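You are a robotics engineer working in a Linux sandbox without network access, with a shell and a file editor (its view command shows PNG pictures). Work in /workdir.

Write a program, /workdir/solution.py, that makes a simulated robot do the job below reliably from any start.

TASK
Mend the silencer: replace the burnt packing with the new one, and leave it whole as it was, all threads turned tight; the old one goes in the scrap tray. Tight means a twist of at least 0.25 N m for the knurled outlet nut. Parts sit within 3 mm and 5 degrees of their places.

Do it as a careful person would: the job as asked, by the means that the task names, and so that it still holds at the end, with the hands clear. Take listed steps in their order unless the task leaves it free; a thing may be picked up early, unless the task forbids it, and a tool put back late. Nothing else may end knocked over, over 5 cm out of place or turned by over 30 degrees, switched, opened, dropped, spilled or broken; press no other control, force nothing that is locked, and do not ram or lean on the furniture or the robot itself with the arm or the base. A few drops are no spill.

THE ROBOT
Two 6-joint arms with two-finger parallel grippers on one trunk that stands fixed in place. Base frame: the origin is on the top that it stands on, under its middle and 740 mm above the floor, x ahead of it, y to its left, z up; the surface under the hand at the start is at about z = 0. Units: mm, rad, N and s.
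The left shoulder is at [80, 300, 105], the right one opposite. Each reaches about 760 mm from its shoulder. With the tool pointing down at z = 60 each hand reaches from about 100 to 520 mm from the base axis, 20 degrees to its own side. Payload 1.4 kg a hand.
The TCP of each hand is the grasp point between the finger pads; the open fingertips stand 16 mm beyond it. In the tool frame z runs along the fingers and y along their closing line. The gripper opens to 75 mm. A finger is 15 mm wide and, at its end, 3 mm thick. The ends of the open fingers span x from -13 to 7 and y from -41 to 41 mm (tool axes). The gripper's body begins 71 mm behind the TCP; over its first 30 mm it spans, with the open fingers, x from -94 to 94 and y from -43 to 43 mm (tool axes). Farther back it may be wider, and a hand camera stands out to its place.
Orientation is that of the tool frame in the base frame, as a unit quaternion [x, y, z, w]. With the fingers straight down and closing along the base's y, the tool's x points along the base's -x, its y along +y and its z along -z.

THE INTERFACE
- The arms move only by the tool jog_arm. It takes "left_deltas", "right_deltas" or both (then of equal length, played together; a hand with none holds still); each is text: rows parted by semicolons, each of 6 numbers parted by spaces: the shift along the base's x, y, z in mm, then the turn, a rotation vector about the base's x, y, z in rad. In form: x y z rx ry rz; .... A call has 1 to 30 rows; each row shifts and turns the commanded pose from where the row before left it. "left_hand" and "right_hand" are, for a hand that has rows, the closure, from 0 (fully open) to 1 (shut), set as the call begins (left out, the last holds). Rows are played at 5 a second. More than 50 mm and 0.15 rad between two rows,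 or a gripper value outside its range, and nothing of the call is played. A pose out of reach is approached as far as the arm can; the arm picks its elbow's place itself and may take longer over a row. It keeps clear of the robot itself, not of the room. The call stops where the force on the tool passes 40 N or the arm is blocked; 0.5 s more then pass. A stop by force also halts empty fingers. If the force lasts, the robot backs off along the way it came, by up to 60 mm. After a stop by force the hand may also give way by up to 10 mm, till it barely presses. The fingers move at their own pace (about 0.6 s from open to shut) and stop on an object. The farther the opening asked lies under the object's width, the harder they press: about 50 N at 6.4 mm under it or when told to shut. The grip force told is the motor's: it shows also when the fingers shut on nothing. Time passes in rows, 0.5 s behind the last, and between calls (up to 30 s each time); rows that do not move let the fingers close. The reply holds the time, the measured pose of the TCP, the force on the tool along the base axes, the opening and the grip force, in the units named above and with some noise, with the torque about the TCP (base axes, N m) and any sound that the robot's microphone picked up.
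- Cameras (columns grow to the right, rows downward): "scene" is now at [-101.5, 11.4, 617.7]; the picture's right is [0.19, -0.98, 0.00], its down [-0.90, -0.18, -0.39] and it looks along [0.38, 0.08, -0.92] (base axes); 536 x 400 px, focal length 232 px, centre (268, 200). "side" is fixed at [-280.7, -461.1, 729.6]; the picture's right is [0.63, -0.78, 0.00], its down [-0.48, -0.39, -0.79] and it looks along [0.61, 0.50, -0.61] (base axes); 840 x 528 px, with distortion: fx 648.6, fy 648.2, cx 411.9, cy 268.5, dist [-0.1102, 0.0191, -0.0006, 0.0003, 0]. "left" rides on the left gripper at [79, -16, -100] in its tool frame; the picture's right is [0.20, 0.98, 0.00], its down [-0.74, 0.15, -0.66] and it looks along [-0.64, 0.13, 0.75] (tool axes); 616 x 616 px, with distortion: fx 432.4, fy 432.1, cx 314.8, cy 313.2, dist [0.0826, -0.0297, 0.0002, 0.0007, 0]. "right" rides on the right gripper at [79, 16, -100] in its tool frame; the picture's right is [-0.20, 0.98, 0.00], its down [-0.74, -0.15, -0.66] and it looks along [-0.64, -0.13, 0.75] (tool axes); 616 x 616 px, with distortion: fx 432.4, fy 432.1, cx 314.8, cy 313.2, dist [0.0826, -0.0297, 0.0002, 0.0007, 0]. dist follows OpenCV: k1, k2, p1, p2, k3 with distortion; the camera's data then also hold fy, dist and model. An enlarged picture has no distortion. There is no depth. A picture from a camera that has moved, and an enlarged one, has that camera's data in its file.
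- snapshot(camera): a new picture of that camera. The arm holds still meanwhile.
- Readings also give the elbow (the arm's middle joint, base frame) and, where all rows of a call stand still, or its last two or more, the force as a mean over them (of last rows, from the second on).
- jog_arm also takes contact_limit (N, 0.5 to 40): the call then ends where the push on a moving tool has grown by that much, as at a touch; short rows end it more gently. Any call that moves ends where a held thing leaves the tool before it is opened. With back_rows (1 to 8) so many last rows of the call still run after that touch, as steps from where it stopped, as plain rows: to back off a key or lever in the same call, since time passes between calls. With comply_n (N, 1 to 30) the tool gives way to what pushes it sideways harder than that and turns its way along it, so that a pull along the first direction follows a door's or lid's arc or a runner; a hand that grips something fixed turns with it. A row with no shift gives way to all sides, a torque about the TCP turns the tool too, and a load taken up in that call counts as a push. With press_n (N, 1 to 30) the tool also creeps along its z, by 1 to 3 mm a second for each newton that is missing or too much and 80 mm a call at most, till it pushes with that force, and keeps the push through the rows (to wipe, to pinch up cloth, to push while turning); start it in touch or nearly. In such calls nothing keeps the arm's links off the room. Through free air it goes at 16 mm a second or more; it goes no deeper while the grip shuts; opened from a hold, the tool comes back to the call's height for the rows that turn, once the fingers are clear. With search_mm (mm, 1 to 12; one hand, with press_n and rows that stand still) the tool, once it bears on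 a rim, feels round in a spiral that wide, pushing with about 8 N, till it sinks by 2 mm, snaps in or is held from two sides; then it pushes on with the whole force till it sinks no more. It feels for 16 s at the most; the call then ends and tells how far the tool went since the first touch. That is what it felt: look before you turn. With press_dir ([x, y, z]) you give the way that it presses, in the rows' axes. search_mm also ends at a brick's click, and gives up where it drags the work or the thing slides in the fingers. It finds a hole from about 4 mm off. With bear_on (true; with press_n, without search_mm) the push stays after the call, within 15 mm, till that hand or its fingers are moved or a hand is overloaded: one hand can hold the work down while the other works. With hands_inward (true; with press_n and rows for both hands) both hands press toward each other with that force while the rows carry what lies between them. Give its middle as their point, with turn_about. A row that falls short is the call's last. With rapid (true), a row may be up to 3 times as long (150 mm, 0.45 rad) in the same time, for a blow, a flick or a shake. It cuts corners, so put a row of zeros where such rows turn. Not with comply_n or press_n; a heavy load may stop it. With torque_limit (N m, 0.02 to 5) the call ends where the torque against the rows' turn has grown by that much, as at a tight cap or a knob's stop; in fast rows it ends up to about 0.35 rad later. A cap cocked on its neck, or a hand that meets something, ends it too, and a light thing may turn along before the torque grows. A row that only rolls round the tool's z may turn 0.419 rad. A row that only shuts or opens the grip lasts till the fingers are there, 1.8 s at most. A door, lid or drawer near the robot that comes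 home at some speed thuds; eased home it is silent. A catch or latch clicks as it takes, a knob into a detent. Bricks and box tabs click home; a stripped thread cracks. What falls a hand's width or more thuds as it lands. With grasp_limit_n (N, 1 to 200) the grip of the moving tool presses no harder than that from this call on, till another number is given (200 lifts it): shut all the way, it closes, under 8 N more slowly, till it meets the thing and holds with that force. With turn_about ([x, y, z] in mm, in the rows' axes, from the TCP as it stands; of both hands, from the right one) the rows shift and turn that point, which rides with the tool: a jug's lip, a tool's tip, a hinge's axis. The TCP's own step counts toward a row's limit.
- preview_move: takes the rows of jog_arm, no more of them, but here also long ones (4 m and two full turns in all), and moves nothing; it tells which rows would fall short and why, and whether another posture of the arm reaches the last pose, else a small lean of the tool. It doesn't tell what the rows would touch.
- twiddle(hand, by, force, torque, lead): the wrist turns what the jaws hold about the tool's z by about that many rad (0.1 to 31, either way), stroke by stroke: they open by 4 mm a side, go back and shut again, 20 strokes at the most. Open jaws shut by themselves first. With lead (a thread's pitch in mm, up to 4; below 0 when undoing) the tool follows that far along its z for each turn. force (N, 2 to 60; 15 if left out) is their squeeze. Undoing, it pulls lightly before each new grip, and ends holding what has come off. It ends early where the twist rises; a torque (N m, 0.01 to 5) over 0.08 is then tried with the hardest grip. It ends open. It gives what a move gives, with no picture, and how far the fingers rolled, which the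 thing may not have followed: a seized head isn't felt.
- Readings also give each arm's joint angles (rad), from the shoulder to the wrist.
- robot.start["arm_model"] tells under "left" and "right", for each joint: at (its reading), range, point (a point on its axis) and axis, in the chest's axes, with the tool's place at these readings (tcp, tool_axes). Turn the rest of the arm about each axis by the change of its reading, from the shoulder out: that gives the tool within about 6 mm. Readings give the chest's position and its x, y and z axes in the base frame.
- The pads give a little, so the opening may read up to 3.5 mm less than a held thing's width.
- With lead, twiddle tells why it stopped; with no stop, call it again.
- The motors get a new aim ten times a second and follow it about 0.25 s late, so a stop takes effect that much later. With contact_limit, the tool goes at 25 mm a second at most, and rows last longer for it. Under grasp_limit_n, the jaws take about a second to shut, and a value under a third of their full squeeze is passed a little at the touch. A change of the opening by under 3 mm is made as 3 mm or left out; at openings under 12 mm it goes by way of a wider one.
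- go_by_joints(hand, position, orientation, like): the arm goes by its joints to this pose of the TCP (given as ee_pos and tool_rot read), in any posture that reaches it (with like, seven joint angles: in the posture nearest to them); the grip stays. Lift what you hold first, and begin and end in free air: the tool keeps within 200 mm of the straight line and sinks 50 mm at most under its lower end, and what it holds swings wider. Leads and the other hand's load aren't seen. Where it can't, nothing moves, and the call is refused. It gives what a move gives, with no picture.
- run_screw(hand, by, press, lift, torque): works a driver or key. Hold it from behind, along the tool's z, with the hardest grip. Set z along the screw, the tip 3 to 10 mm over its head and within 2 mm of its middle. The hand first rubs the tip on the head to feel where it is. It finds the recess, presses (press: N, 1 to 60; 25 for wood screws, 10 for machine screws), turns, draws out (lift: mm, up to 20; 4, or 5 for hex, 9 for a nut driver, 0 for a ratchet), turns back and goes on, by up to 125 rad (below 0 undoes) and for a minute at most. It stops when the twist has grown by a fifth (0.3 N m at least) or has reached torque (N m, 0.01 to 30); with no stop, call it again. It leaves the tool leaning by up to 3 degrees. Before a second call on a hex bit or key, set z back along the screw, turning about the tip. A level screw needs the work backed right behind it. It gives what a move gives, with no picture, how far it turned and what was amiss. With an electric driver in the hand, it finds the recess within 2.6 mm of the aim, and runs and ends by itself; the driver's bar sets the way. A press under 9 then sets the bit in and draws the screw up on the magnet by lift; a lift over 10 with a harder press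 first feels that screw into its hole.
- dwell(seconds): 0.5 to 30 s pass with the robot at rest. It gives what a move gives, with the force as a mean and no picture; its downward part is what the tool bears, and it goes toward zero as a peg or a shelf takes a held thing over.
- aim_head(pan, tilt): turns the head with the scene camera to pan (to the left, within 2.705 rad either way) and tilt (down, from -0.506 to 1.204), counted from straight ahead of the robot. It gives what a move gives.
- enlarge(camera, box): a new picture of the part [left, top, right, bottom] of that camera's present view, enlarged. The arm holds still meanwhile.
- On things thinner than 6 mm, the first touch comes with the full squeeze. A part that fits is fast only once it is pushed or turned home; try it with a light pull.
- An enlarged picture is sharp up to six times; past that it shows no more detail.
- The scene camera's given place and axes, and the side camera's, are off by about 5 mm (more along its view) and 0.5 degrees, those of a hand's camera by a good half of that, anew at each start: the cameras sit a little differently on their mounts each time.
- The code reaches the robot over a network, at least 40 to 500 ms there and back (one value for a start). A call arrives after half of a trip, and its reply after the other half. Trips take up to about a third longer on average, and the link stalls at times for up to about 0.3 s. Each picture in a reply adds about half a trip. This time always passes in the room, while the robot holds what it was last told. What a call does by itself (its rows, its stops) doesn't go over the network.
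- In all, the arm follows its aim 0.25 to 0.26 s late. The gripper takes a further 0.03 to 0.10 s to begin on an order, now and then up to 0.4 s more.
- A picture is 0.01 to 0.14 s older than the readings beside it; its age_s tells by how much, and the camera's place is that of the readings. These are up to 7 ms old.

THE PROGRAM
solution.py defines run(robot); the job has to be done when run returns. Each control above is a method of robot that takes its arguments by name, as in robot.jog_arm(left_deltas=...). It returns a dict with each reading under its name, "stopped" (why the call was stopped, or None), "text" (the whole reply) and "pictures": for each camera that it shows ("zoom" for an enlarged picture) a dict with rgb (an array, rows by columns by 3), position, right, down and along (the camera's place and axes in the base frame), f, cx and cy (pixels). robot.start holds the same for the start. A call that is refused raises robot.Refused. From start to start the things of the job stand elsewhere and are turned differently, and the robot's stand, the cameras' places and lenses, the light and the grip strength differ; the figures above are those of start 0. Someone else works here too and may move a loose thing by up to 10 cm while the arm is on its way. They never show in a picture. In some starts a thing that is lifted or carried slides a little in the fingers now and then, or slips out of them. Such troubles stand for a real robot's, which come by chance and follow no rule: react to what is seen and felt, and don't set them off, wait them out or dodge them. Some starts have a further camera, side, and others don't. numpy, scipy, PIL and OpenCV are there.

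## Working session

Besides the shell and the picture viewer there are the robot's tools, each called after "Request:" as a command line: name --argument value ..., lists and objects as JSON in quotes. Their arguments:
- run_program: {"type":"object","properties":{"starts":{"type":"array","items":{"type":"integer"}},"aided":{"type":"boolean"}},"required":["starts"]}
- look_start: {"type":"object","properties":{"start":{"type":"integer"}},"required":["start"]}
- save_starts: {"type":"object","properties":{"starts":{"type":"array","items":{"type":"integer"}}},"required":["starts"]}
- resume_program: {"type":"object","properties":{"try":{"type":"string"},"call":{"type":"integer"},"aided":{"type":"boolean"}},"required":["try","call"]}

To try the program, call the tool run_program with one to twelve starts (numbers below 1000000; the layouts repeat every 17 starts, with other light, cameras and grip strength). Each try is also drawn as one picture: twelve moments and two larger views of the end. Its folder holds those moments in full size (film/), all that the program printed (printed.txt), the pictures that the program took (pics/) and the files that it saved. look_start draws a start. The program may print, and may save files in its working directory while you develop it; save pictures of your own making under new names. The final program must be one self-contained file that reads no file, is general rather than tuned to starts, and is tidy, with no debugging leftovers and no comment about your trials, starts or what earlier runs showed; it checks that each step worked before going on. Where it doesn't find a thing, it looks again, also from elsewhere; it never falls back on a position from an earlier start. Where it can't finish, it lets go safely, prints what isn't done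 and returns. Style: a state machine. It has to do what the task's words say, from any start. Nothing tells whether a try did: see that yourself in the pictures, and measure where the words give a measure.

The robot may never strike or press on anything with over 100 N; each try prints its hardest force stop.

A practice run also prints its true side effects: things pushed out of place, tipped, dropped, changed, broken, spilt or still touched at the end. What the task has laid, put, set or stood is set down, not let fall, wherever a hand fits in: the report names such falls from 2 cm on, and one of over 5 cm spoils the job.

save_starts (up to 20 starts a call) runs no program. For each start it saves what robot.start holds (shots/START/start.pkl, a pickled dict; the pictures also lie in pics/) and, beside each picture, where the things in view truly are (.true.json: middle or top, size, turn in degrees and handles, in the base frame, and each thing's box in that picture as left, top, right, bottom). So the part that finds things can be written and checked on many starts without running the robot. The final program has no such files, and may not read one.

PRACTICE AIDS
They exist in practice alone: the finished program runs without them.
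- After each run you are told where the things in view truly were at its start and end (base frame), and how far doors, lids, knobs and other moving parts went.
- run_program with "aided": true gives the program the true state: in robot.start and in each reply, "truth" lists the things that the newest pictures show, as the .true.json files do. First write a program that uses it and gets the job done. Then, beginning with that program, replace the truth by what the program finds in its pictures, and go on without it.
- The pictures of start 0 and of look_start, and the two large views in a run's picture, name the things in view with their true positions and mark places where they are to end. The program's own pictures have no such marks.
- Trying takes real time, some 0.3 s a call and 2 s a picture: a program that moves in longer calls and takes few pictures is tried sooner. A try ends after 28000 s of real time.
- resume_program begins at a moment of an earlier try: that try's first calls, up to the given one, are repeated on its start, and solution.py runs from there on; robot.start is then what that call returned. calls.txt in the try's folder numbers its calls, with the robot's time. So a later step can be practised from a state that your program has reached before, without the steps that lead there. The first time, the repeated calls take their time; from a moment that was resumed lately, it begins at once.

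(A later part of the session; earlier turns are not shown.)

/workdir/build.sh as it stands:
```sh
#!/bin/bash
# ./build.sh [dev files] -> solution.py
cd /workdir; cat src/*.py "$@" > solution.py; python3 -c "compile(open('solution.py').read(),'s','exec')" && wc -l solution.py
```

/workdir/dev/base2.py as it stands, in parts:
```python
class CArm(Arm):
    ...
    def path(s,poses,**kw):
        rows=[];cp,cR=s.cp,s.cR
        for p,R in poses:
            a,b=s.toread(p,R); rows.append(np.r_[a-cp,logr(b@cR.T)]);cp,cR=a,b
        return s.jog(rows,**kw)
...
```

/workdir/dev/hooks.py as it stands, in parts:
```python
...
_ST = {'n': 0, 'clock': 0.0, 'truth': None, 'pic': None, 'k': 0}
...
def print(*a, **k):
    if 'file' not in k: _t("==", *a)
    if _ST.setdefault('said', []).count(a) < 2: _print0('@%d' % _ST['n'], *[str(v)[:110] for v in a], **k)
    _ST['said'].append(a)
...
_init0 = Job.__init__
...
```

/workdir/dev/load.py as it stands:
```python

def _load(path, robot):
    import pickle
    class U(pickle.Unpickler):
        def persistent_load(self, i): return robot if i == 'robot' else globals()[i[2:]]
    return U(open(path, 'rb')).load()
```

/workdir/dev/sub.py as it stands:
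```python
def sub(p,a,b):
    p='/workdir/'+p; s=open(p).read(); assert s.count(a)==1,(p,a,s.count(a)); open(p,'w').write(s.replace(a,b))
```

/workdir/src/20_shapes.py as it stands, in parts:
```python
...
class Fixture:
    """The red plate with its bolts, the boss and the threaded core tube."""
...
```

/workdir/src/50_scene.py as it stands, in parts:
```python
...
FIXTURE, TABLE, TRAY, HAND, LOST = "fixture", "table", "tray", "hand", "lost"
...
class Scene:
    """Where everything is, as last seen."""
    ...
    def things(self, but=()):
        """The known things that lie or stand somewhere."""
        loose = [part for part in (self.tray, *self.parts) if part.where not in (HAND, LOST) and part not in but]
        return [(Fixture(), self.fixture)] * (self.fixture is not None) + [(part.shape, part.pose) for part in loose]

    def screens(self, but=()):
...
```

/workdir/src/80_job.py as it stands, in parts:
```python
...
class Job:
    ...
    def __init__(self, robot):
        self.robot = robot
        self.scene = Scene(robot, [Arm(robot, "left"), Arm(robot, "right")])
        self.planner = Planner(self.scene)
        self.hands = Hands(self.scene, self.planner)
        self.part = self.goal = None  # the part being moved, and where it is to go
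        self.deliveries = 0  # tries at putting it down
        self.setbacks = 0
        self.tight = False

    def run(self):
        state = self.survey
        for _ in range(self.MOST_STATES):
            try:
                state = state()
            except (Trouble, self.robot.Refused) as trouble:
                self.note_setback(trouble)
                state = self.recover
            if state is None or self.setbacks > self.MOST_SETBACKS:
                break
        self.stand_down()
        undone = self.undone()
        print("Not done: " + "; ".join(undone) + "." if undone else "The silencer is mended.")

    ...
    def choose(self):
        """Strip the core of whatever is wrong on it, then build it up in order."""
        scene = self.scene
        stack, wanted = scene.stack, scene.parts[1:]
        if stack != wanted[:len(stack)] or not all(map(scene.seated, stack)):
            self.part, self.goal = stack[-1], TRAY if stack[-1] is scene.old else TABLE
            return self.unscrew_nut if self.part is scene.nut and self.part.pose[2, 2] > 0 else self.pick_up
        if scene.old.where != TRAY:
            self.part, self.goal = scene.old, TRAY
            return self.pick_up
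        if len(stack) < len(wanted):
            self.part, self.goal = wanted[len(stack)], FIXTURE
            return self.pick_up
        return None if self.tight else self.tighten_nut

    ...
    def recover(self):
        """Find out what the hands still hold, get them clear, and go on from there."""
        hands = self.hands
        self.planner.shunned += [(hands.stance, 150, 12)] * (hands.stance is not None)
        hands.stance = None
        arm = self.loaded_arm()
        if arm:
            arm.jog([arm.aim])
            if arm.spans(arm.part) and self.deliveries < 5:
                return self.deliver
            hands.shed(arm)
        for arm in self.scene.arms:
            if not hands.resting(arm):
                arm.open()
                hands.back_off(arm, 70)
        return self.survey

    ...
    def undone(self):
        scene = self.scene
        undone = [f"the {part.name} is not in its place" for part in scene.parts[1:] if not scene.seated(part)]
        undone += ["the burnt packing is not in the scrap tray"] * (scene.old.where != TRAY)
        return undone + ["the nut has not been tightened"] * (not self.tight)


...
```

```bash
cd /workdir && cat src/60_plan.py src/70_hands.py
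```

```text
# ------------------------------------------------------------------ planning

AROUND = spin(Z, np.arange(36) * np.pi / 18)
END_ON = -38  # the tilt of a grip, in degrees, at which the hand's camera sees the part end on


@dataclass
class Berth:
    """A place where a part rests, and the height from which it comes straight down to it."""

    where: str
    pose: np.ndarray
    lift: float


def grips_for(part):
    """Poses of the part between the fingers, and how much each falls short of the ideal."""
    if part.flat:
        tilts = (*range(-25, 26, 5), *range(-75, -44, 10), *range(45, 76, 10))
        choices = [(tilt + side, 0, 12 if abs(tilt) == 45 else 10.5, abs(tilt) / 40)
                   for tilt in tilts for side in (0, 180)]
    else:
        tilts = {tilt: abs(abs(tilt) - 45) / 50 + max(30 - abs(tilt - END_ON), 0) / 50 for tilt in range(-85, 86, 10)}
        holds = ((-4, 0, 0.2), (8, 0, 0), (20, 0, 0.2), (27, 0, 0.6), (8, 8, 0.7), (27, 8, 1.1))
        choices = [(tilt, height, depth, cost + extra)
                   for tilt, cost in tilts.items() for height, depth, extra in holds]
    tools = [tool_pose(Z * height, 0, tilt * DEG) @ shift(-Z * depth) for tilt, height, depth, _ in choices]
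    return inverse(np.array(tools)), np.array([choice[3] for choice in choices])


class Planner:
    """Chooses grips, stances and ways that the joints allow and that touch nothing."""

    # Changes of shoulder, elbow and wrist that raise the hand where a straight rise is out of reach.
    FOLDS = np.array([[0, lean, elbow, wrist, 0, 0] for lean, elbow, wrist in (
        (-0.1, 0, 0), (-0.2, 0, 0), (0, -0.15, 0), (0, -0.3, 0), (-0.2, -0.2, 0), (-0.4, 0.2, 0), (-0.2, 0, -0.3))])

    def __init__(self, scene):
        self.scene = scene
        self.shunned = []  # tool poses that have led to trouble, and how many mm and degrees to keep from each

    def impasse(self, reason):
        """No way is left, so the next try may use the shunned ones again."""
        self.shunned.clear()
        return Trouble(reason)

    def seat(self, part):
        return Berth(FIXTURE, self.scene.seat(part), part.gates[0] + 10 - part.seat)

    @staticmethod
    def berth_of(part):
        if part.where == FIXTURE:
            return Berth(FIXTURE, part.pose, max(part.gates[0] + 10 - part.pose[2, 3], 10))
        sunk = max(-apply(part.pose, part.shape.points())[:, 2].min(), 0)
        return Berth(part.where, shift(Z * sunk) @ part.pose, 45)

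    def in_tray(self, part):
        for offset in (0 * X, -20 * X, 25 * Y, -25 * Y):
            yield Berth(TRAY, self.scene.tray.pose @ shift(offset + Z * Tray.FLOOR) @ part.shape.standing(), 55)

    def parking(self, arm, part):
        """Bare spots within easy reach and well away from all else: upright, or else best crosswise to the arm."""
        scene = self.scene
        cost = length(GRID - place(scene.fixture)) / 400 + np.abs(length(GRID - arm.chain.foot) - 290) / 120
        for _, pose in scene.things([part]):
            cost += np.maximum(200 - length((GRID - place(pose))[..., :2]), 0) / 50
        cost += np.maximum(110 - clearance(GRID + 30 * Z, scene.obstacles(arm, [part])[1:], 110), 0) / 20
        cost[(blurred(scene.clutter.bare, 20) < 0.9) | (GRID[..., 0] < 120)] = np.inf
        spots = []
        for _ in range(3):
            spot = GRID[np.unravel_index(cost.argmin(), cost.shape)]
            cost[length(GRID - spot) < 70] = np.inf
            out = spot - arm.chain.foot
            spots.append(shift(spot) @ spin(Z, np.arctan2(out[1], out[0])))
        headings = np.array([90, -90, 45, -45, 135, -135, 0, 180]) * DEG
        for rest in (part.shape.standing(), *part.shape.lying(headings)):
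            yield from (Berth(TABLE, spot @ rest, 35) for spot in spots)

    def stances(self, arm, part, berth, grips):
        """Tool poses all round the berth for each grip, and their merit; -inf where they won't do."""
        tools = berth.pose @ AROUND @ inverse(grips)[:, None]
        backed = tools @ shift(-Z * part.approach)
        q = arm.joints(np.array([tools, backed, shift(Z * berth.lift) @ tools]))
        margin = arm.margin(q).min(0)
        able = (margin > 0.07) & (np.abs(q[..., 4]).max(0) < 1.25)
        for pose, mm, degrees in self.shunned:
            apart = difference(tools[able], pose)
            able[able] = (length(apart[:, :3]) > mm) | (length(apart[:, 3:]) > degrees * DEG)
        merit = np.full(able.shape, -np.inf)
        if able.any():
            q = q[:2, able]
            fingers, body = np.min(arm.room(q, part.opening, self.scene.obstacles(arm, [part])), 1)
            body = np.minimum(body, arm.room(q[0], part.opening, [(part.shape, berth.pose)])[1] + 3)
            least = 0.5 if part.flat else 3
            to_foot = np.min([length(place(tools[able]) - other.chain.foot) for other in self.scene.arms], 0)
            ease = (3 * np.minimum(margin[able], 0.3) - 0.4 * np.abs(q[0, :, 4]) - 0.15 * np.abs(q[0, :, 5])
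                    + np.minimum(body, 25) / 40 + np.minimum(fingers, 10) / 20
                    - max(length(place(berth.pose) - arm.chain.foot) - 380, 0) / 250
                    - np.maximum(150 - to_foot, 0) / 15)
            merit[able] = np.where((fingers > least) & (body > 8), ease, -np.inf)
        return tools, merit

    def grasp(self, part, source, berths_for):
        """The best arm, tool pose and grip for taking a part from source to one of an arm's berths."""
        grips, costs = grips_for(part)
        ends = [source.pose]
        if source.pose[2, 2] < 0.9 and part.shape.reversible:
            ends.append(source.pose @ spin(X, np.pi))
        best, choice = -np.inf, None
        for arm in self.scene.arms:
            starts = [self.stances(arm, part, Berth(source.where, end, source.lift), grips) for end in ends]
            tools, taking = (np.concatenate(column, 1) for column in zip(*starts))
            usable = np.isfinite(taking).any(1)
            for berth in berths_for(arm) if usable.any() else ():
                merit = taking.max(1) - costs
                merit[usable] += self.stances(arm, part, berth, grips[usable])[1].max(1)
                k = merit.argmax()
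                if merit[k] > best:
                    best, choice = merit[k], (arm, tools[k, taking[k].argmax()], grips[k])
                if np.isfinite(merit[k]):
                    break
        return choice

    def placement(self, arm, berths):
        """The first berth that suits the held part, the tool pose, and how far short the hand must stop."""
        for berth in berths:
            for gap in (0, 4, 8, 14):
                raised = Berth(berth.where, shift(Z * gap) @ berth.pose, berth.lift - gap)
                tools, merit = self.stances(arm, arm.part, raised, arm.grip[None])
                if np.isfinite(merit).any():
                    return berth, shift(-Z * gap) @ tools[0, merit.argmax()], gap
        raise self.impasse(f"the {arm.part.name} cannot be put down the way it is held")

    def stroke(self, part):
        """The arm and the longest sweep of tool poses, anticlockwise, for turning the nut."""
        grips, costs = grips_for(part)
        grips, costs = grips[costs < 1], costs[costs < 1]
        best, choice = 3, None
        for arm in self.scene.arms:
            tools, merit = self.stances(arm, part, self.seat(part), grips)
            for k, able in enumerate(np.isfinite(merit)):
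                for first in np.flatnonzero(able & ~np.roll(able, 1)):
                    count = np.roll(able, -first).argmin()
                    if count - 8 * costs[k] > best:
                        best, choice = count - 8 * costs[k], (arm, np.roll(tools[k], -first, 0)[:count])
        if choice is None:
            raise self.impasse("no hand has room to turn the nut")
        return choice

    def vantages(self, arm):
        """Different tool poses, high over the table, from which the hand's camera sees the fixture."""
        aims = apply(arm.nominal_mount, np.outer([230, 280, 330], [0, -0.2, 1]))
        tools = shift(place(self.scene.fixture) + 60 * Z) @ AROUND @ tool_pose(0 * Z, 0, np.arange(8) * 0.1)[:, None]
        q = arm.joints(tools.reshape(-1, 1, 4, 4) @ shift(-aims)).reshape(-1, 6)
        q = q[arm.margin(q) > 0.15]
        q = q[(arm.frames(q)[-1][:, 2, 3] > 175) & (self.gaps(arm, q) > 29)]
        while len(q):
            nearest = q[length(q - arm.joints(arm.pose)).argmin()]
            q = q[length(q - nearest) > 0.6]
            yield arm.frames(nearest)[-1]

    def gaps(self, arm, q):
        """Clearance of the arm and its load at each of these joint angles."""
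        solids = self.scene.obstacles(arm)
        gaps = np.minimum(*arm.room(q, arm.width, solids))
        if arm.part:
            load = arm.frames(q)[-1] @ arm.grip
            gaps = np.minimum(gaps, clearance(apply(load, arm.part.shape.points()), solids, 30).min(-1))
            if arm.part.shape is CAPPED_CAN:
                gaps[load[:, 2, 2] < min(0.94, load[0, 2, 2] - 0.02)] = -np.inf
        return gaps

    def route(self, arm, goal):
        """Tool poses to goal, straight in the joints or by way of higher and nearer poses."""
        ends = [arm.pose, goal]
        first, last = arm.joints(np.array(ends))
        if not np.isfinite(last).all():
            raise Trouble(f"the {arm.side} arm cannot reach that far")
        end_gaps = 0.8 * self.gaps(arm, np.array([first, last])) - 1
        detours = []
        for end in ends:
            out = unit((place(end) - arm.chain.foot) * (X + Y))
            offsets = [Z * up + out * radial for up in (30, 60, 100, 150, 200) for radial in (0, -60, -130, 70)]
            q = arm.joints(np.array([*shift(offsets) @ end, *(end @ shift(-Z * back) for back in (40, 90))]))
            q = np.vstack([q, arm.joints(end) + self.FOLDS])
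            detours.append([arm.joints(end), *q[arm.margin(q) > 0.07]])
        known = {}

        def leg(start, end):
            return np.linspace(start, end, int(np.abs(end - start).max() / 0.035) + 2)

        def narrowest(start, end):
            """The least gap on a leg, leaving out what the closeness to either end excuses."""
            key = (*start, *end)
            if key not in known:
                q = leg(start, end)
                gaps = self.gaps(arm, q)
                excused = gaps > (end_gaps + 50 * np.abs(q[:, None] - [first, last]).max(-1)).min(1)
                known[key] = gaps[~excused].min(initial=np.inf)
            return known[key]

        ways = [np.array([first, a, b, last]) for a in detours[0] for b in detours[1]]
        ways.sort(key=lambda way: length(np.diff(way, axis=0)).sum())
        for least in (18, 8):
            for way in ways:
                if all(narrowest(*way[[k, k + 1]]) > least for k in (0, 2, 1)):
                    return arm.frames(np.vstack([leg(*pair) for pair in zip(way, way[1:])]))[-1]
        raise Trouble(f"no clear way for the {arm.side} arm")


# ------------------------------------------------------------------ handling

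def centred_over(berth, pose, height):
    """The part's pose brought onto the berth's axis, so far above it, with no needless spin."""
    goal = aligned(pose, berth.pose[:3, 2] * np.sign(pose[:3, 2] @ berth.pose[:3, 2]))
    goal[:3, 3] = place(berth.pose) + Z * height
    return goal


class Hands:
    """Takes parts, puts them down and turns the nut, guided by the hand cameras."""

    PITCH = 1.5
    ASIDE = (1.0, 220, 230, 0.45)

    def __init__(self, scene, planner):
        self.scene, self.planner = scene, planner
        self.stance = None  # the tool pose that a hand last set out for

    # Getting about.

    def travel(self, arm, goal):
        """Go to goal by a clear way; where the arm is stopped, go back the way it came."""
        self.stance = goal
        route = self.planner.route(arm, goal)
        stop = arm.follow(route, 0.6 if arm.part else 1.0)
        if stop:
            here = length(arm.joints(route) - arm.joints(arm.pose)).argmin()
            arm.follow(route[max(here - 1, 0)::-1][:12], 0.5)
            raise Trouble(f"the {arm.side} arm stopped: {stop}")

    @staticmethod
    def post(arm, swing, out, up, tilt):
        """A tool pose in the arm's own plane, swung outwards about its foot."""
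        foot = arm.chain.foot
        return shift(foot) @ spin(Z, np.sign(foot[1]) * swing) @ tool_pose([out, 0, up], 0, tilt)

    def resting(self, arm):
        return length(place(arm.pose) - place(self.post(arm, *self.ASIDE))) < 30

    def rest(self, arm):
        """Swing the arm aside, out of the work and of the head's view."""
        if not self.resting(arm):
            self.travel(arm, self.post(arm, *self.ASIDE))

    def back_off(self, arm, distance):
        """Draw the open hand back along its fingers, as far as the joints and the room allow."""
        poses = arm.pose @ shift(np.outer(np.linspace(0, -distance, 13), Z))
        q = arm.joints(poses)
        _, room = arm.room(np.nan_to_num(q), arm.width, self.scene.obstacles(arm))
        count = np.r_[((arm.margin(q) > 0.02) & (room > min(room[0] - 2, 4)))[1:], False].argmin()
        if count:
            arm.note_sag()
            arm.follow(poses[1:count + 1], 0.4)

    # Looking.

    def views(self):
        """Pictures of the table: from the head, then also from each hand in turn as it looks about."""
        scene = self.scene
        yield scene.head.look()
        for arm in scene.arms:
            for swing in (0.9, -0.7, -1.3):
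                self.travel(arm, self.post(arm, swing, 190, 185, 0.15))
                yield scene.head.look()
                yield self.look(arm)
            self.rest(arm)

    def look(self, arm):
        """A picture from the hand, which measures the part in it and calibrates the arm."""
        scene, view = self.scene, arm.look()
        if arm.part:
            self.measure_grip(arm, view)
        if scene.fixture is not None:
            firm = [scene.can] if scene.seated(scene.can) else []
            group = [(Fixture(), np.eye(4))] + [(part.shape, shift(Z * part.seat)) for part in firm]
            screens = scene.things(firm)[1:] + scene.MAST + arm.hand_solids()
            arm.learn_joints(view, group, scene.fixture, screens)
        return view

    def measure_grip(self, arm, view):
        """Find the part between the fingers, looking further if it seems to have slid."""
        part, tool = arm.part, arm.pose
        screens, fits = [(Gripper(arm.width), tool), *self.scene.things()], []
        for mm, degrees, swings in ((1.5, 2, [0]), (6, 8, [0]), (10, 10, [-0.6, -0.3, 0.3, 0.6])):
            guesses = tool @ spin(Y, np.array(swings)) @ arm.grip
            fits.append(fit_pose(view, part.group, guesses, spread([mm, 1, mm], [1, degrees, 1], tool), screens))
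            if fits[-1].score > 0.65:
                break
        best = fits[np.argmax([fit.score - 0.14 * k for k, fit in enumerate(fits)])]
        if best.score < 0.42 or not arm.spans(part):
            raise Trouble(f"the {part.name} is not seen in the hand")
        arm.grip = inverse(tool) @ best.pose

    def sight(self, arm, part):
        """Measure a resting part with the hand camera."""
        view = self.look(arm)
        screens = self.scene.things([part]) + arm.hand_solids()
        loose = spread([1, 1, 2], 0.7) if part.where == FIXTURE else spread([6, 6, 1], [1, 1, 6])
        fit = fit_pose(view, part.group, [part.pose], arm.belief.doubt(arm.camera, part.pose) + loose, screens)
        if fit.score < 0.45:
            part.where = LOST
            raise Trouble(f"the {part.name} is not where it was")
        part.pose = fit.pose

    # Taking.

    def reach_for(self, arm, part, tool):
        """Bring the open fingers round the part, looking at it on the way in."""
        grip = inverse(tool) @ part.pose
        arm.open(part.opening)
        self.travel(arm, tool @ shift(-Z * (part.approach + 8)))
        for back in (part.approach, 0.4 * part.approach, 0):
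            self.sight(arm, part)
            arm.reach(part.pose @ inverse(grip) @ shift(-Z * back), 0.3, 3 if back else 1.5)

    @staticmethod
    def close_on(arm, part):
        arm.shut(part.squeeze)
        if not arm.spans(part):
            raise Trouble(f"the fingers did not close on the {part.name}")

    def lift(self, arm, part):
        """Draw the gripped part straight up and see that it has come along."""
        height, start = self.planner.berth_of(part).lift, arm.pose
        arm.part, arm.grip, part.where = part, inverse(start) @ part.pose, HAND
        for rise in sorted({min(14, height), height}):
            arm.reach(shift(Z * rise) @ start, 0.2, 2.5)
            self.look(arm)

    # Putting down.

    @staticmethod
    def tool_over(arm, berth, height):
        return centred_over(berth, arm.load, height) @ inverse(arm.grip)

    @staticmethod
    def height_over(arm, berth):
        return arm.load[2, 3] - berth.pose[2, 3]

    def steer(self, arm, berth, height):
        """Bring the part to this height over its berth, true on the berth's axis."""
        arm.reach(self.tool_over(arm, berth, height), 0.15, 2)
        self.look(arm)

    def sink(self, arm, berth, height):
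        """Lower the part softly, whether it gets there or comes to bear on something."""
        tool = self.tool_over(arm, berth, height)
        arm.move(line(arm.pose, tool), 0.06)
        self.look(arm)
        return tool

    def pass_gate(self, arm, berth, gate):
        """Lower the part past an edge; if it lands on it, feel round, or lift and aim again."""
        for _ in range(3):
            for above in (9, 6, 3):
                self.steer(arm, berth, gate + above)
            tool = self.sink(arm, berth, gate - 9)
            for radius in (2.5, 4.5):
                if self.height_over(arm, berth) > gate - 4:
                    arm.move([*shift(radius * np.tile(circle(12), (2, 1))) @ tool, tool], 0.06)
                    self.look(arm)
            if self.height_over(arm, berth) <= gate - 4:
                return
        raise Trouble(f"the {arm.part.name} does not go down into its place")

    def clear_core(self, arm):
        """If the held part is still round the core, draw it off upwards."""
        seat = self.planner.seat(arm.part)
        if length((place(arm.load) - place(seat.pose))[:2]) < 15 and self.height_over(arm, seat) < seat.lift - 5:
            arm.reach(shift(Z * (seat.lift - self.height_over(arm, seat))) @ arm.pose, 0.2, 2.5)

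    def put(self, arm, berths):
        """Carry the held part to one of the berths, set it down there and let go."""
        scene, part = self.scene, arm.part
        berth, tool, gap = self.planner.placement(arm, berths)
        self.clear_core(arm)
        self.travel(arm, shift(Z * berth.lift) @ tool)
        self.look(arm)
        if berth.where == TRAY and scene.has_moved(scene.tray):
            scene.find(scene.tray, scene.head.wide, 140)
            raise Trouble("the scrap tray is not where it was")
        for gate in part.gates if berth.where == FIXTURE else ():
            self.pass_gate(arm, berth, gate - part.seat)
        if not (berth.where == FIXTURE and part is scene.nut):
            self.set_down(arm, berth, gap)
        self.let_go(arm, berth.where)

    def set_down(self, arm, berth, gap):
        if self.height_over(arm, berth) > 12:
            self.steer(arm, berth, 7 + gap / 2)
        for push in (4, 10, 18):
            self.sink(arm, berth, gap / 2 - push)
            if self.height_over(arm, berth) < gap + {FIXTURE: 3.5, TABLE: 6, TRAY: 9}[berth.where]:
                return
        raise Trouble(f"the {arm.part.name} does not come down to its place")

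    def let_go(self, arm, where):
        """Open, draw back, and see where the part has come to rest."""
        part = arm.part
        part.pose, part.where = arm.load, where
        arm.open(part.opening)
        self.back_off(arm, part.approach)
        self.sight(arm, part)

    @staticmethod
    def shed(arm):
        """Give the part up: if it is still held, lower it until it bears on something; then open."""
        if arm.spans(arm.part):
            arm.follow(line(arm.pose, shift(-Z * arm.load[2, 3]) @ arm.pose), 0.3, contact_limit=12)
        arm.part.pose, arm.part.where = arm.load, LOST
        arm.open()

    # Turning the nut.

    def stroke(self, arm, sweep, sense, pace, **options):
        """Swing the open hand back, grip the nut and turn it along the sweep, following the thread."""
        nut = self.scene.nut
        level = shift(Z * (nut.pose[2, 3] - nut.seat)) @ sweep
        here = length(difference(level, arm.pose)[:, 3:]).argmin()
        arm.move(level[here::-1])
        arm.sag[:3] += 0.6 * difference(level[0], arm.pose)[:3]
        self.close_on(arm, nut)
        start = arm.pose
        climb = sense * self.PITCH * np.arange(len(sweep)) / len(AROUND) + min(2 * sense, 0)
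        stop = arm.follow(shift(np.outer(climb, Z)) @ level, pace, **options)
        if stop and "torque" not in stop:
            raise Trouble(f"the {arm.side} arm stopped: {stop}")
        nut.pose = centred_over(self.planner.seat(nut), nut.pose, nut.pose[2, 3] - nut.seat)
        return bool(stop), length(difference(arm.pose, start)[3:])

    @staticmethod
    def comes_away(arm):
        """Pull lightly on what the fingers hold; if it stays, relax again."""
        aim, height = arm.aim, arm.pose[2, 3]
        arm.jog(shift(np.outer([2, 6, 8], Z)) @ aim)
        if arm.pose[2, 3] > height + 4.5:
            return True
        arm.jog([aim])
        return False

    def release_nut(self, arm):
        """Open the fingers; returns how far the nut still is over its seat."""
        nut = self.scene.nut
        arm.open(nut.opening)
        self.sight(arm, nut)
        return nut.pose[2, 3] - nut.seat
```

```bash
cd /workdir && cat dev/sub.py && cat > /tmp/e.py <<'EOF'
import sys; sys.path.insert(0,'dev')
from sub import sub
sub('src/50_scene.py','''        loose = [part for part in (self.tray, *self.parts) if part.where not in (HAND, LOST) and part not in but]
        return [(Fixture(), self.fixture)] * (self.fixture is not None) + [(part.shape, part.pose) for part in loose]
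''','''        fixed = [] if self.fixture is None else [(Fixture(), self.fixture)]
        loose = [part for part in (self.tray, *self.parts) if part.where not in (HAND, LOST) and part not in but]
        return fixed + [(part.shape, part.pose) for part in loose]
''')
sub('src/80_job.py','''        self.planner.shunned += [(hands.stance, 150, 12)] * (hands.stance is not None)
        hands.stance = None
''','''        if hands.stance is not None:
            self.planner.shunned.append((hands.stance, 150, 12))
            hands.stance = None
''')
sub('src/80_job.py','''        undone += ["the burnt packing is not in the scrap tray"] * (scene.old.where != TRAY)
        return undone + ["the nut has not been tightened"] * (not self.tight)
''','''        if scene.old.where != TRAY:
            undone.append("the burnt packing is not in the scrap tray")
        if not self.tight:
            undone.append("the nut has not been tightened")
        return undone
''')
sub('src/80_job.py','''        self.robot = robot
        self.scene = Scene(''','''        self.faults = (Trouble, robot.Refused, ValueError)  # the last: a fit or a pose that has no solution
        self.scene = Scene(''')
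sub('src/80_job.py','''            except (Trouble, self.robot.Refused) as trouble:
                self.note_setback''','''            except self.faults as trouble:
                self.note_setback''')
sub('src/80_job.py','''            except (Trouble, self.robot.Refused) as trouble:
                print(''','''            except self.faults as trouble:
                print(''')
EOF
python3 /tmp/e.py; grep -n "self.robot" src/80_job.py dev/hooks.py dev/drop.py dev/twist.py; awk 'length>120' src/*.py; cat dev/hooks.py; cat dev/twist.py; cat dev/drop.py; cat dev/cases.txt
```

```text
def sub(p,a,b):
    p='/workdir/'+p; s=open(p).read(); assert s.count(a)==1,(p,a,s.count(a)); open(p,'w').write(s.replace(a,b))
dev/twist.py:15:    arm.open(); self.hands.back_off(arm, 50); self.robot.snapshot(camera='scene')


# ---- dev hooks
import pickle, sys, os, time, traceback
np.set_printoptions(precision=1, suppress=True, linewidth=220)
_print0 = print
_TR = open('trace.txt', 'w', buffering=1)
_ST = {'n': 0, 'clock': 0.0, 'truth': None, 'pic': None, 'k': 0}
_K = np.array([1, 1, 1, 57.3, 57.3, 57.3])
def _t(*a): _print0('%3d %5.1f' % (_ST['n'], _ST['clock']), *a, file=_TR)
def _who(d=2):
    f = sys._getframe(d); n = []
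    while f and len(n) < 3:
        if f.f_code.co_name not in ('follow', 'move', 'jog', '_jog', 'learn', '_learn', '<lambda>', 'g'): n.append(f.f_code.co_name)
        f = f.f_back
    return '<'.join(n)
def _truth(name):
    t = _ST['truth']
    if not t: return ''
    t = t['things'] if isinstance(t, dict) else t
    return ' '.join('%s%s/%s' % (o['name'].split()[-1 if 'pack' not in o['name'] else 0], [int(v) for v in o['centre']], o['tilt']) for o in t if 'centre' in o and any(k in o['name'] for k in name))
_jog0 = Arm.jog
def _jog(self, steps, closure=None, **o):
    a0 = self.aim; opts = dict(o); stop = _jog0(self, steps, closure, **o); r = _ST['reply']
    extra = [l for l in r['text'].split('\n') if not l.startswith(('clock', 'left_', 'right_', 'chest', 'head', 'truth')) and 'joints allow' not in l]
    _t(self.side[0], _who(), 'n%d' % len(steps), 'd', difference(steps[-1], a0)[:3], '' if closure is None else 'c%.2f' % closure, opts or '', 'p', place(self.pose), 'lag', difference(self.aim, self.reading) * _K,
       'F', np.array(r[self.side + '_contact_force']), 'Tz %.2f' % r[self.side + '_torque'][2], 'w', self.width, ('!! ' + str(extra)) if extra else '')
    return stop
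Arm.jog = _jog
_fit0 = fit_pose
_NAMES = {'nut': ['nut'], 'can': ['silencer can', 'cap'], 'cap': ['cap'], 'Tra': ['tray'], 'old': ['burnt'], 'new': ['new']}
def fit_pose(view, group, guesses, covariance, screens=()):
    f = _fit0(view, group, guesses, covariance, screens); sh = group[0][0]
    name = type(sh).__name__[:3] if not isinstance(sh, Lathe) else 'nut' if sh is NUT else 'cap' if sh is CAP else 'can' if sh.radius > 28 else 'old' if sh.paints[4] == 'dark' else 'new'
    _t('   fit', name, _who(), 's%.2f n%d' % (f.score, f.count), 'at', place(f.pose), 'tilt %.1f' % (axis_angle(f.pose[:3, 2], Z) / DEG), 'd', difference(f.pose, guesses[0]) * _K if len(guesses) == 1 else '', _truth(_NAMES.get(name, [])))
    if not hasattr(view, 'dbg'):
        view.dbg = np.clip(view.rgb[:, :, ::-1], 0, 255).astype(np.uint8).copy(); view.dbgn = _ST['n']
    o = Outline(view, group, f.pose, screens)
    if len(o.points):
        off, ok = o.match(3)
        for u, g in zip(o.pixels, ok & (abs(off) < 1.5)):
            cv2.circle(view.dbg, (int(u[0] * 16), int(u[1] * 16)), 20, ((0, 255, 255) if name == 'Fix' else (0, 255, 0)) if g else (255, 0, 255), -1, cv2.LINE_AA, 4)
    cv2.imwrite('o%03d.jpg' % view.dbgn, view.dbg, [cv2.IMWRITE_JPEG_QUALITY, 80])
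    if _SAVE_FITS: _FITS.append((view.dbgn, view.cam, name, _who(), view.pose.copy(), group, guesses, covariance, [s for s in screens], f, _ST['truth']))
    return f
_SAVE_FITS = True; _FITS = []
def print(*a, **k):
    if 'file' not in k: _t("==", *a)
    if _ST.setdefault('said', []).count(a) < 2: _print0('@%d' % _ST['n'], *[str(v)[:110] for v in a], **k)
    _ST['said'].append(a)
def _state(name):
    f = getattr(Job, name)
    def g(self):
        _t('==', name, getattr(self.part, 'name', ''), self.goal, [(p.name[:3], p.where[:3]) for p in self.scene.parts] if name == 'choose' else '')
        if name in ('choose', 'recover'): _ST['next'] = self.next = name; _dump('%03d' % _ST['n'])
        return f(self)
    setattr(Job, name, g)
for _n in ('survey', 'calibrate', 'choose', 'unscrew_nut', 'pick_up', 'deliver', 'tighten_nut', 'recover'): _state(_n)
_share0 = painted_share
def painted_share(view, shape, pose, hue, screens):
    v = _share0(view, shape, pose, hue, screens); _t('   share', hue, '%.2f' % v); return v
_run0 = run
def _hook(robot):
    for name in ('snapshot', 'enlarge', 'jog_arm', 'aim_head', 'dwell', 'preview_move'):
        def wrap(f):
            def g(**k):
                r = f(**k); _ST['n'] += 1; _ST['reply'] = r; _ST['clock'] = r.get('clock', _ST['clock']); _ST['truth'] = r.get('truth'); return r
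            return g
        setattr(robot, name, wrap(getattr(robot, name)))
def run(robot):
    _hook(robot)
    try: _run0(robot)
    except Exception:
        _t(traceback.format_exc()); _print0(traceback.format_exc()[-150:]); _dump('crash')
    with open('fits.pkl', 'wb') as f: _P(f).dump(_FITS)
_view0 = View.__init__
def _view(self, picture):
    _view0(self, picture); self.cam = {k: v for k, v in picture.items() if k != 'rgb'}
View.__init__ = _view
_init0 = Job.__init__
def _init(self, robot):
    _init0(self, robot); _ST['job'] = self
Job.__init__ = _init
def _plain(o):
    if isinstance(o, dict): return {k: _plain(v) for k, v in o.items()}
    if isinstance(o, (list, tuple)): return type(o)(_plain(v) for v in o)
    return o
class _P(pickle.Pickler):
    def persistent_id(self, o):
        if o is _ST['job'].robot: return 'robot'
        if isinstance(o, type) and globals().get(o.__name__) is o: return 'g:' + o.__name__
        if isinstance(o, Lathe):
            for n in ('NUT', 'CAN', 'CAP', 'CAPPED_CAN'):
                if globals()[n] is o: return 'g:' + n
    def reducer_override(self, o):
        if not isinstance(o, type) and globals().get(type(o).__name__) is type(o) and hasattr(o, '__dict__'): return (object.__new__, (type(o),), o.__dict__)
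        return NotImplemented
def _dump(tag):
    if 'job' in _ST:
        with open('job_%s.pkl' % tag, 'wb') as f: _P(f).dump(_ST['job'])

exec(open('/workdir/dev/load.py').read())
def _resume(path, n):
    global _run0
    def _run0(robot):
        J = _load('/workdir/runs/' + path + '/job_%03d.pkl' % n, robot); _ST['job'] = J; _ST['n'] = n
        s0 = Job.survey
        def survey(self):
            Job.survey = s0; return getattr(self, self.next)
        Job.survey = survey; J.run()

_stand0 = Job.stand_down
def _stand(self):
    _stand0(self)
    if not self.tight: return
    _t('== TWIST TEST')
    arm, sweep = self.reach_for_nut(); nut = self.scene.nut
    level = shift(Z * (nut.pose[2, 3] - nut.seat)) @ sweep
    arm.shut(60); side = arm.side; a0 = arm.aim; r0 = arm.reading; T = []
    c = place(nut.pose) + place(arm.aim) - place(arm.pose)
    for k in range(0, 16):
        arm.jog([shift(c) @ spin(Z, 0.008 * k) @ shift(-c) @ a0]); T.append((-_ST['reply'][side + '_torque'][2], difference(arm.reading, r0)[5] / DEG))
    _t('twist', ' '.join('%.2f@%.1f' % t for t in T))
    _print0('breakaway %.2f, running %.2f' % (max(t[0] for t in T), np.median([t[0] for t in T[-3:]])))
    arm.open(); self.hands.back_off(arm, 50); self.robot.snapshot(camera='scene')
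Job.stand_down = _stand

# dev only: let go of a part mid-carry to exercise the recovery
_CASES = eval(open('/workdir/dev/cases.txt').read())
for _k in range(99):
    try: os.mkdir('/tmp/cases/%d' % _k); break
    except FileExistsError: pass
_CASE = _CASES[_k % len(_CASES)]; _print0('case', _CASE); _CNT = {}
_follow0 = Arm.follow
def _follow(self, poses, pace=1.0, **o):
    who = _who(2)
    if self.part is not None:
        key = (self.part.name[:3], 'travel' if who.startswith('travel<put') else 'lift' if who.startswith('reach<lift') else '')
        if key[1] == 'travel' or key[1] == 'lift' and length(place(poses[-1]) - place(self.pose)) > 18:
            _CNT[key] = _CNT.get(key, 0) + 1
            if (*key, _CNT[key]) == _CASE[:3]:
                k = max(1, int(len(poses) * _CASE[3])); _follow0(self, poses[:k], pace, **o)
                _t('== DROP at', place(self.load)); _print0('drop', place(self.load).round())
                self.jog([self.aim], 1 - min(self.width + 9, 75) / 75); self.jog([self.aim] * 3); self.jog([self.aim], 1.0); self.aim = self.reading
                return 'the held thing left the tool'
    return _follow0(self, poses, pace, **o)
Arm.follow = _follow
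_choose1 = Job.choose
def _choose(self):
    s = self.scene; nut = s.nut
    if _ST['n'] > 1000: return None
    nxt = _choose1(self)
    if _CASE[0] != 'flip': return nxt
    if nut.where == TABLE and not getattr(self, 'flipped', 0):
        self.flipped = 1; nut.pose = nut.pose @ spin(X, np.pi)
    if not getattr(self, 'flipped', 0): return nxt
    if nut.where == TABLE: self.part, self.goal = nut, FIXTURE; return self.pick_up
    if not s.seated(nut): self.part, self.goal = nut, TABLE; return self.unscrew_nut if nut.pose[2, 2] > 0 else self.pick_up
    return None if self.tight else self.tighten_nut
Job.choose = _choose
[('flip',),('flip',),('flip',),('flip',),('nut','travel',1,0.3),('nut','travel',2,0.6),('can','lift',1,0.4),('can','travel',1,0.8),('can','lift',2,0.7),
 ('can','travel',2,0.5),('bur','travel',1,0.45),('nut','lift',1,0.9)]
```

```bash
cd /workdir && cat > /tmp/e.py <<'EOF'
import sys; sys.path.insert(0,'dev')
from sub import sub
sub('dev/hooks.py',"    _init0(self, robot); _ST['job'] = self","    _init0(self, robot); _ST['job'] = self; self.robot = robot")
sub('dev/hooks.py',"        if o is _ST['job'].robot: return 'robot'\n","        if o is _ST['job'].robot: return 'robot'\n        if o is _ST['job'].robot.Refused: return 'g:Trouble'\n")
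EOF
python3 /tmp/e.py; ./build.sh dev/hooks.py dev/twist.py
```

```text
1990 solution.py
```

Request:
run_program --starts '[75]' --aided true

```text
start 75: the program ran to its end; ended at 856 s after 462 calls; force stops 0; side effects: none; picture: runs/031_start75/film.png
truly, at the start (base frame, mm): new packing middle [323.0, -244.0, 25.0], turned 19.0 degrees; silencer can middle [290.0, -100.0, 59.0], turned -90.0 degrees; silencer end cap middle [290.0, -100.0, 106.0], turned -90.0 degrees; knurled outlet nut middle [290.0, -100.0, 124.0], turned -90.0 degrees; scrap tray top [300.0, 160.0, 4.0], turned -90.0 degrees; scrap tray middle [300.0, 160.0, 18.0], turned -90.0 degrees; leaflet middle [568.0, 97.0, 133.0], turned -109.0 degrees; spray can middle [710.0, 500.0, 105.0], turned -114.0 degrees
truly, at the end (base frame, mm): new packing middle [290.0, -100.0, 59.0], turned -139.0 degrees; silencer can middle [291.0, -99.0, 59.0], turned -89.0 degrees; silencer end cap middle [290.0, -99.0, 106.0], turned -89.0 degrees; knurled outlet nut middle [290.0, -100.0, 124.0], turned -16.0 degrees; burnt packing middle [304.0, 159.0, 39.0], turned -51.0 degrees; scrap tray top [300.0, 160.0, 4.0], turned -90.0 degrees; scrap tray middle [300.0, 160.0, 18.0], turned -90.0 degrees; leaflet middle [568.0, 97.0, 133.0], turned -109.0 degrees
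breakaway 0.54, running 0.43
@462 The silencer is mended.
```

```bash
cd /workdir && ls runs | tail -3 && grep "==" runs/031_start75/trace.txt | cut -c1-150 | head -60
```

```text
030_start73
030_start74
031_start75
  1   1.5 == survey  None 
 26  37.5 == calibrate  None 
 36  68.7 == choose  None [('bur', 'fix'), ('new', 'tab'), ('can', 'fix'), ('nut', 'fix')]
 36  68.7 == unscrew_nut nut table 
124 277.1 == deliver nut table 
134 298.2 == survey nut table 
140 301.3 == choose nut table [('bur', 'fix'), ('new', 'tab'), ('can', 'fix'), ('nut', 'tab')]
140 301.3 == pick_up can table 
157 328.2 == deliver can table 
166 342.3 == survey can table 
174 349.7 == choose can table [('bur', 'fix'), ('new', 'tab'), ('can', 'tab'), ('nut', 'tab')]
174 349.7 == pick_up burnt packing tray 
189 382.5 == deliver burnt packing tray 
200 400.3 == survey burnt packing tray 
209 405.4 == choose burnt packing tray [('bur', 'tra'), ('new', 'tab'), ('can', 'tab'), ('nut', 'tab')]
209 405.4 == pick_up new packing fixture 
223 431.1 == deliver new packing fixture 
242 464.1 == survey new packing fixture 
250 469.8 == choose new packing fixture [('bur', 'tra'), ('new', 'fix'), ('can', 'tab'), ('nut', 'tab')]
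250 469.8 == pick_up can fixture 
266 500.0 == deliver can fixture 
305 541.9 == survey can fixture 
311 547.3 == choose can fixture [('bur', 'tra'), ('new', 'fix'), ('can', 'fix'), ('nut', 'tab')]
311 547.3 == pick_up nut fixture 
326 565.2 == deliver nut fixture 
340 582.2 == survey nut fixture 
344 587.6 == choose nut fixture [('bur', 'tra'), ('new', 'fix'), ('can', 'fix'), ('nut', 'fix')]
344 587.6 == tighten_nut nut fixture 
429 817.9 == survey nut fixture 
434 826.5 == choose nut fixture [('bur', 'tra'), ('new', 'fix'), ('can', 'fix'), ('nut', 'fix')]
434 826.5 == TWIST TEST
462 855.8 == The silencer is mended.
```

View /workdir/runs/031_start75/film.png

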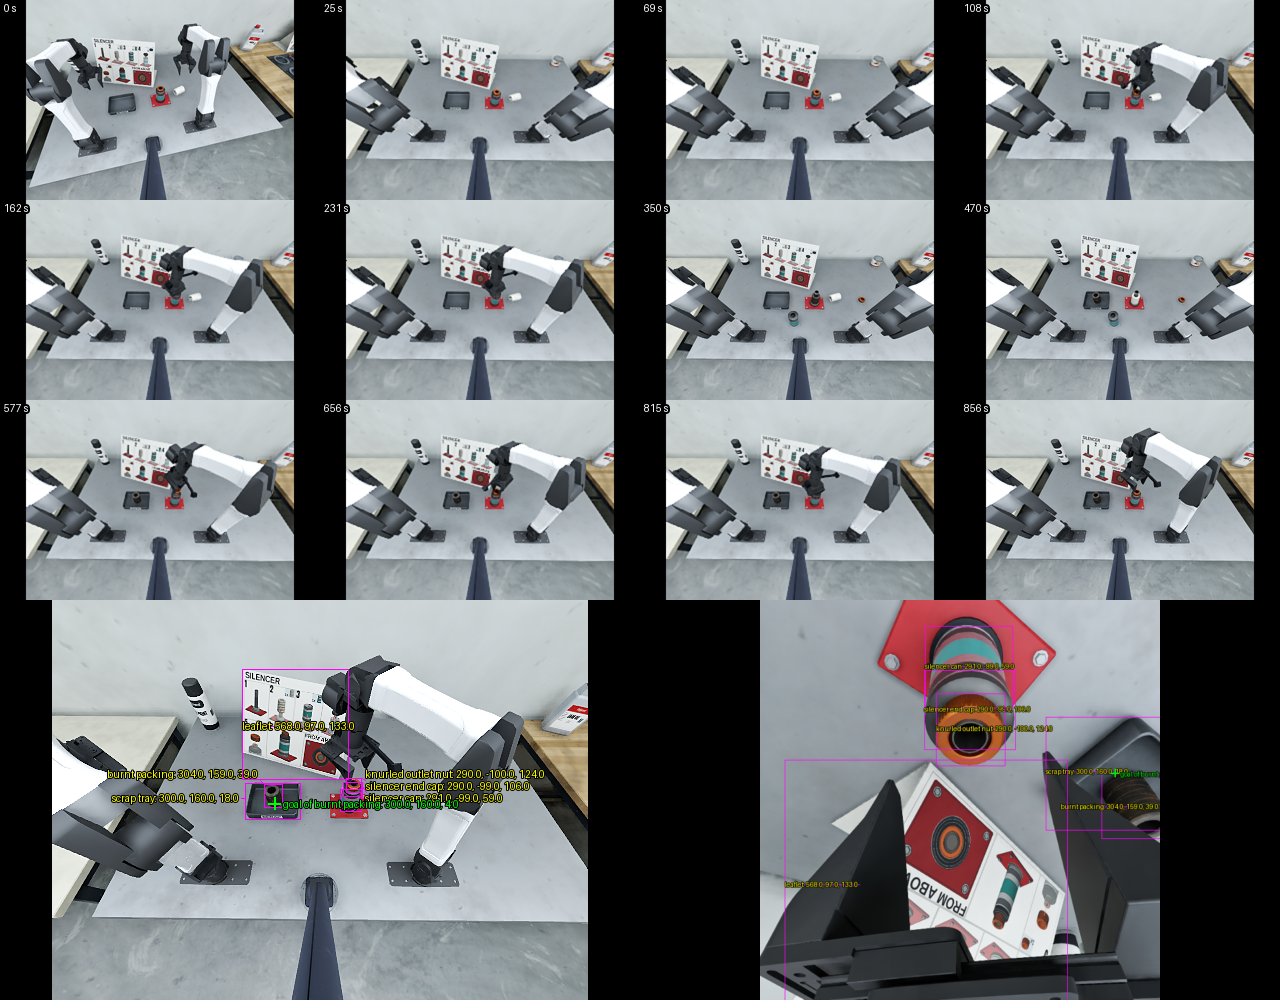

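```bash
cd /workdir && ./build.sh && cp solution.py dev/solution_032.txt && rm -rf dev/src_032 && cp -r src dev/src_032 && grep -n -i "truth\|open(\|pickle\|trial\|start [0-9]" solution.py; python3 -m pyflakes solution.py 2>&1 | head
```

```text
1863 solution.py
841:    def open(self, opening=WIDEST):
1506:        arm.open(part.opening)
1597:        arm.open(part.opening)
1607:        arm.open()
1640:        arm.open(nut.opening)
1801:                arm.open()
1846:                    arm.open()
python3.13: No module named pyflakes
```

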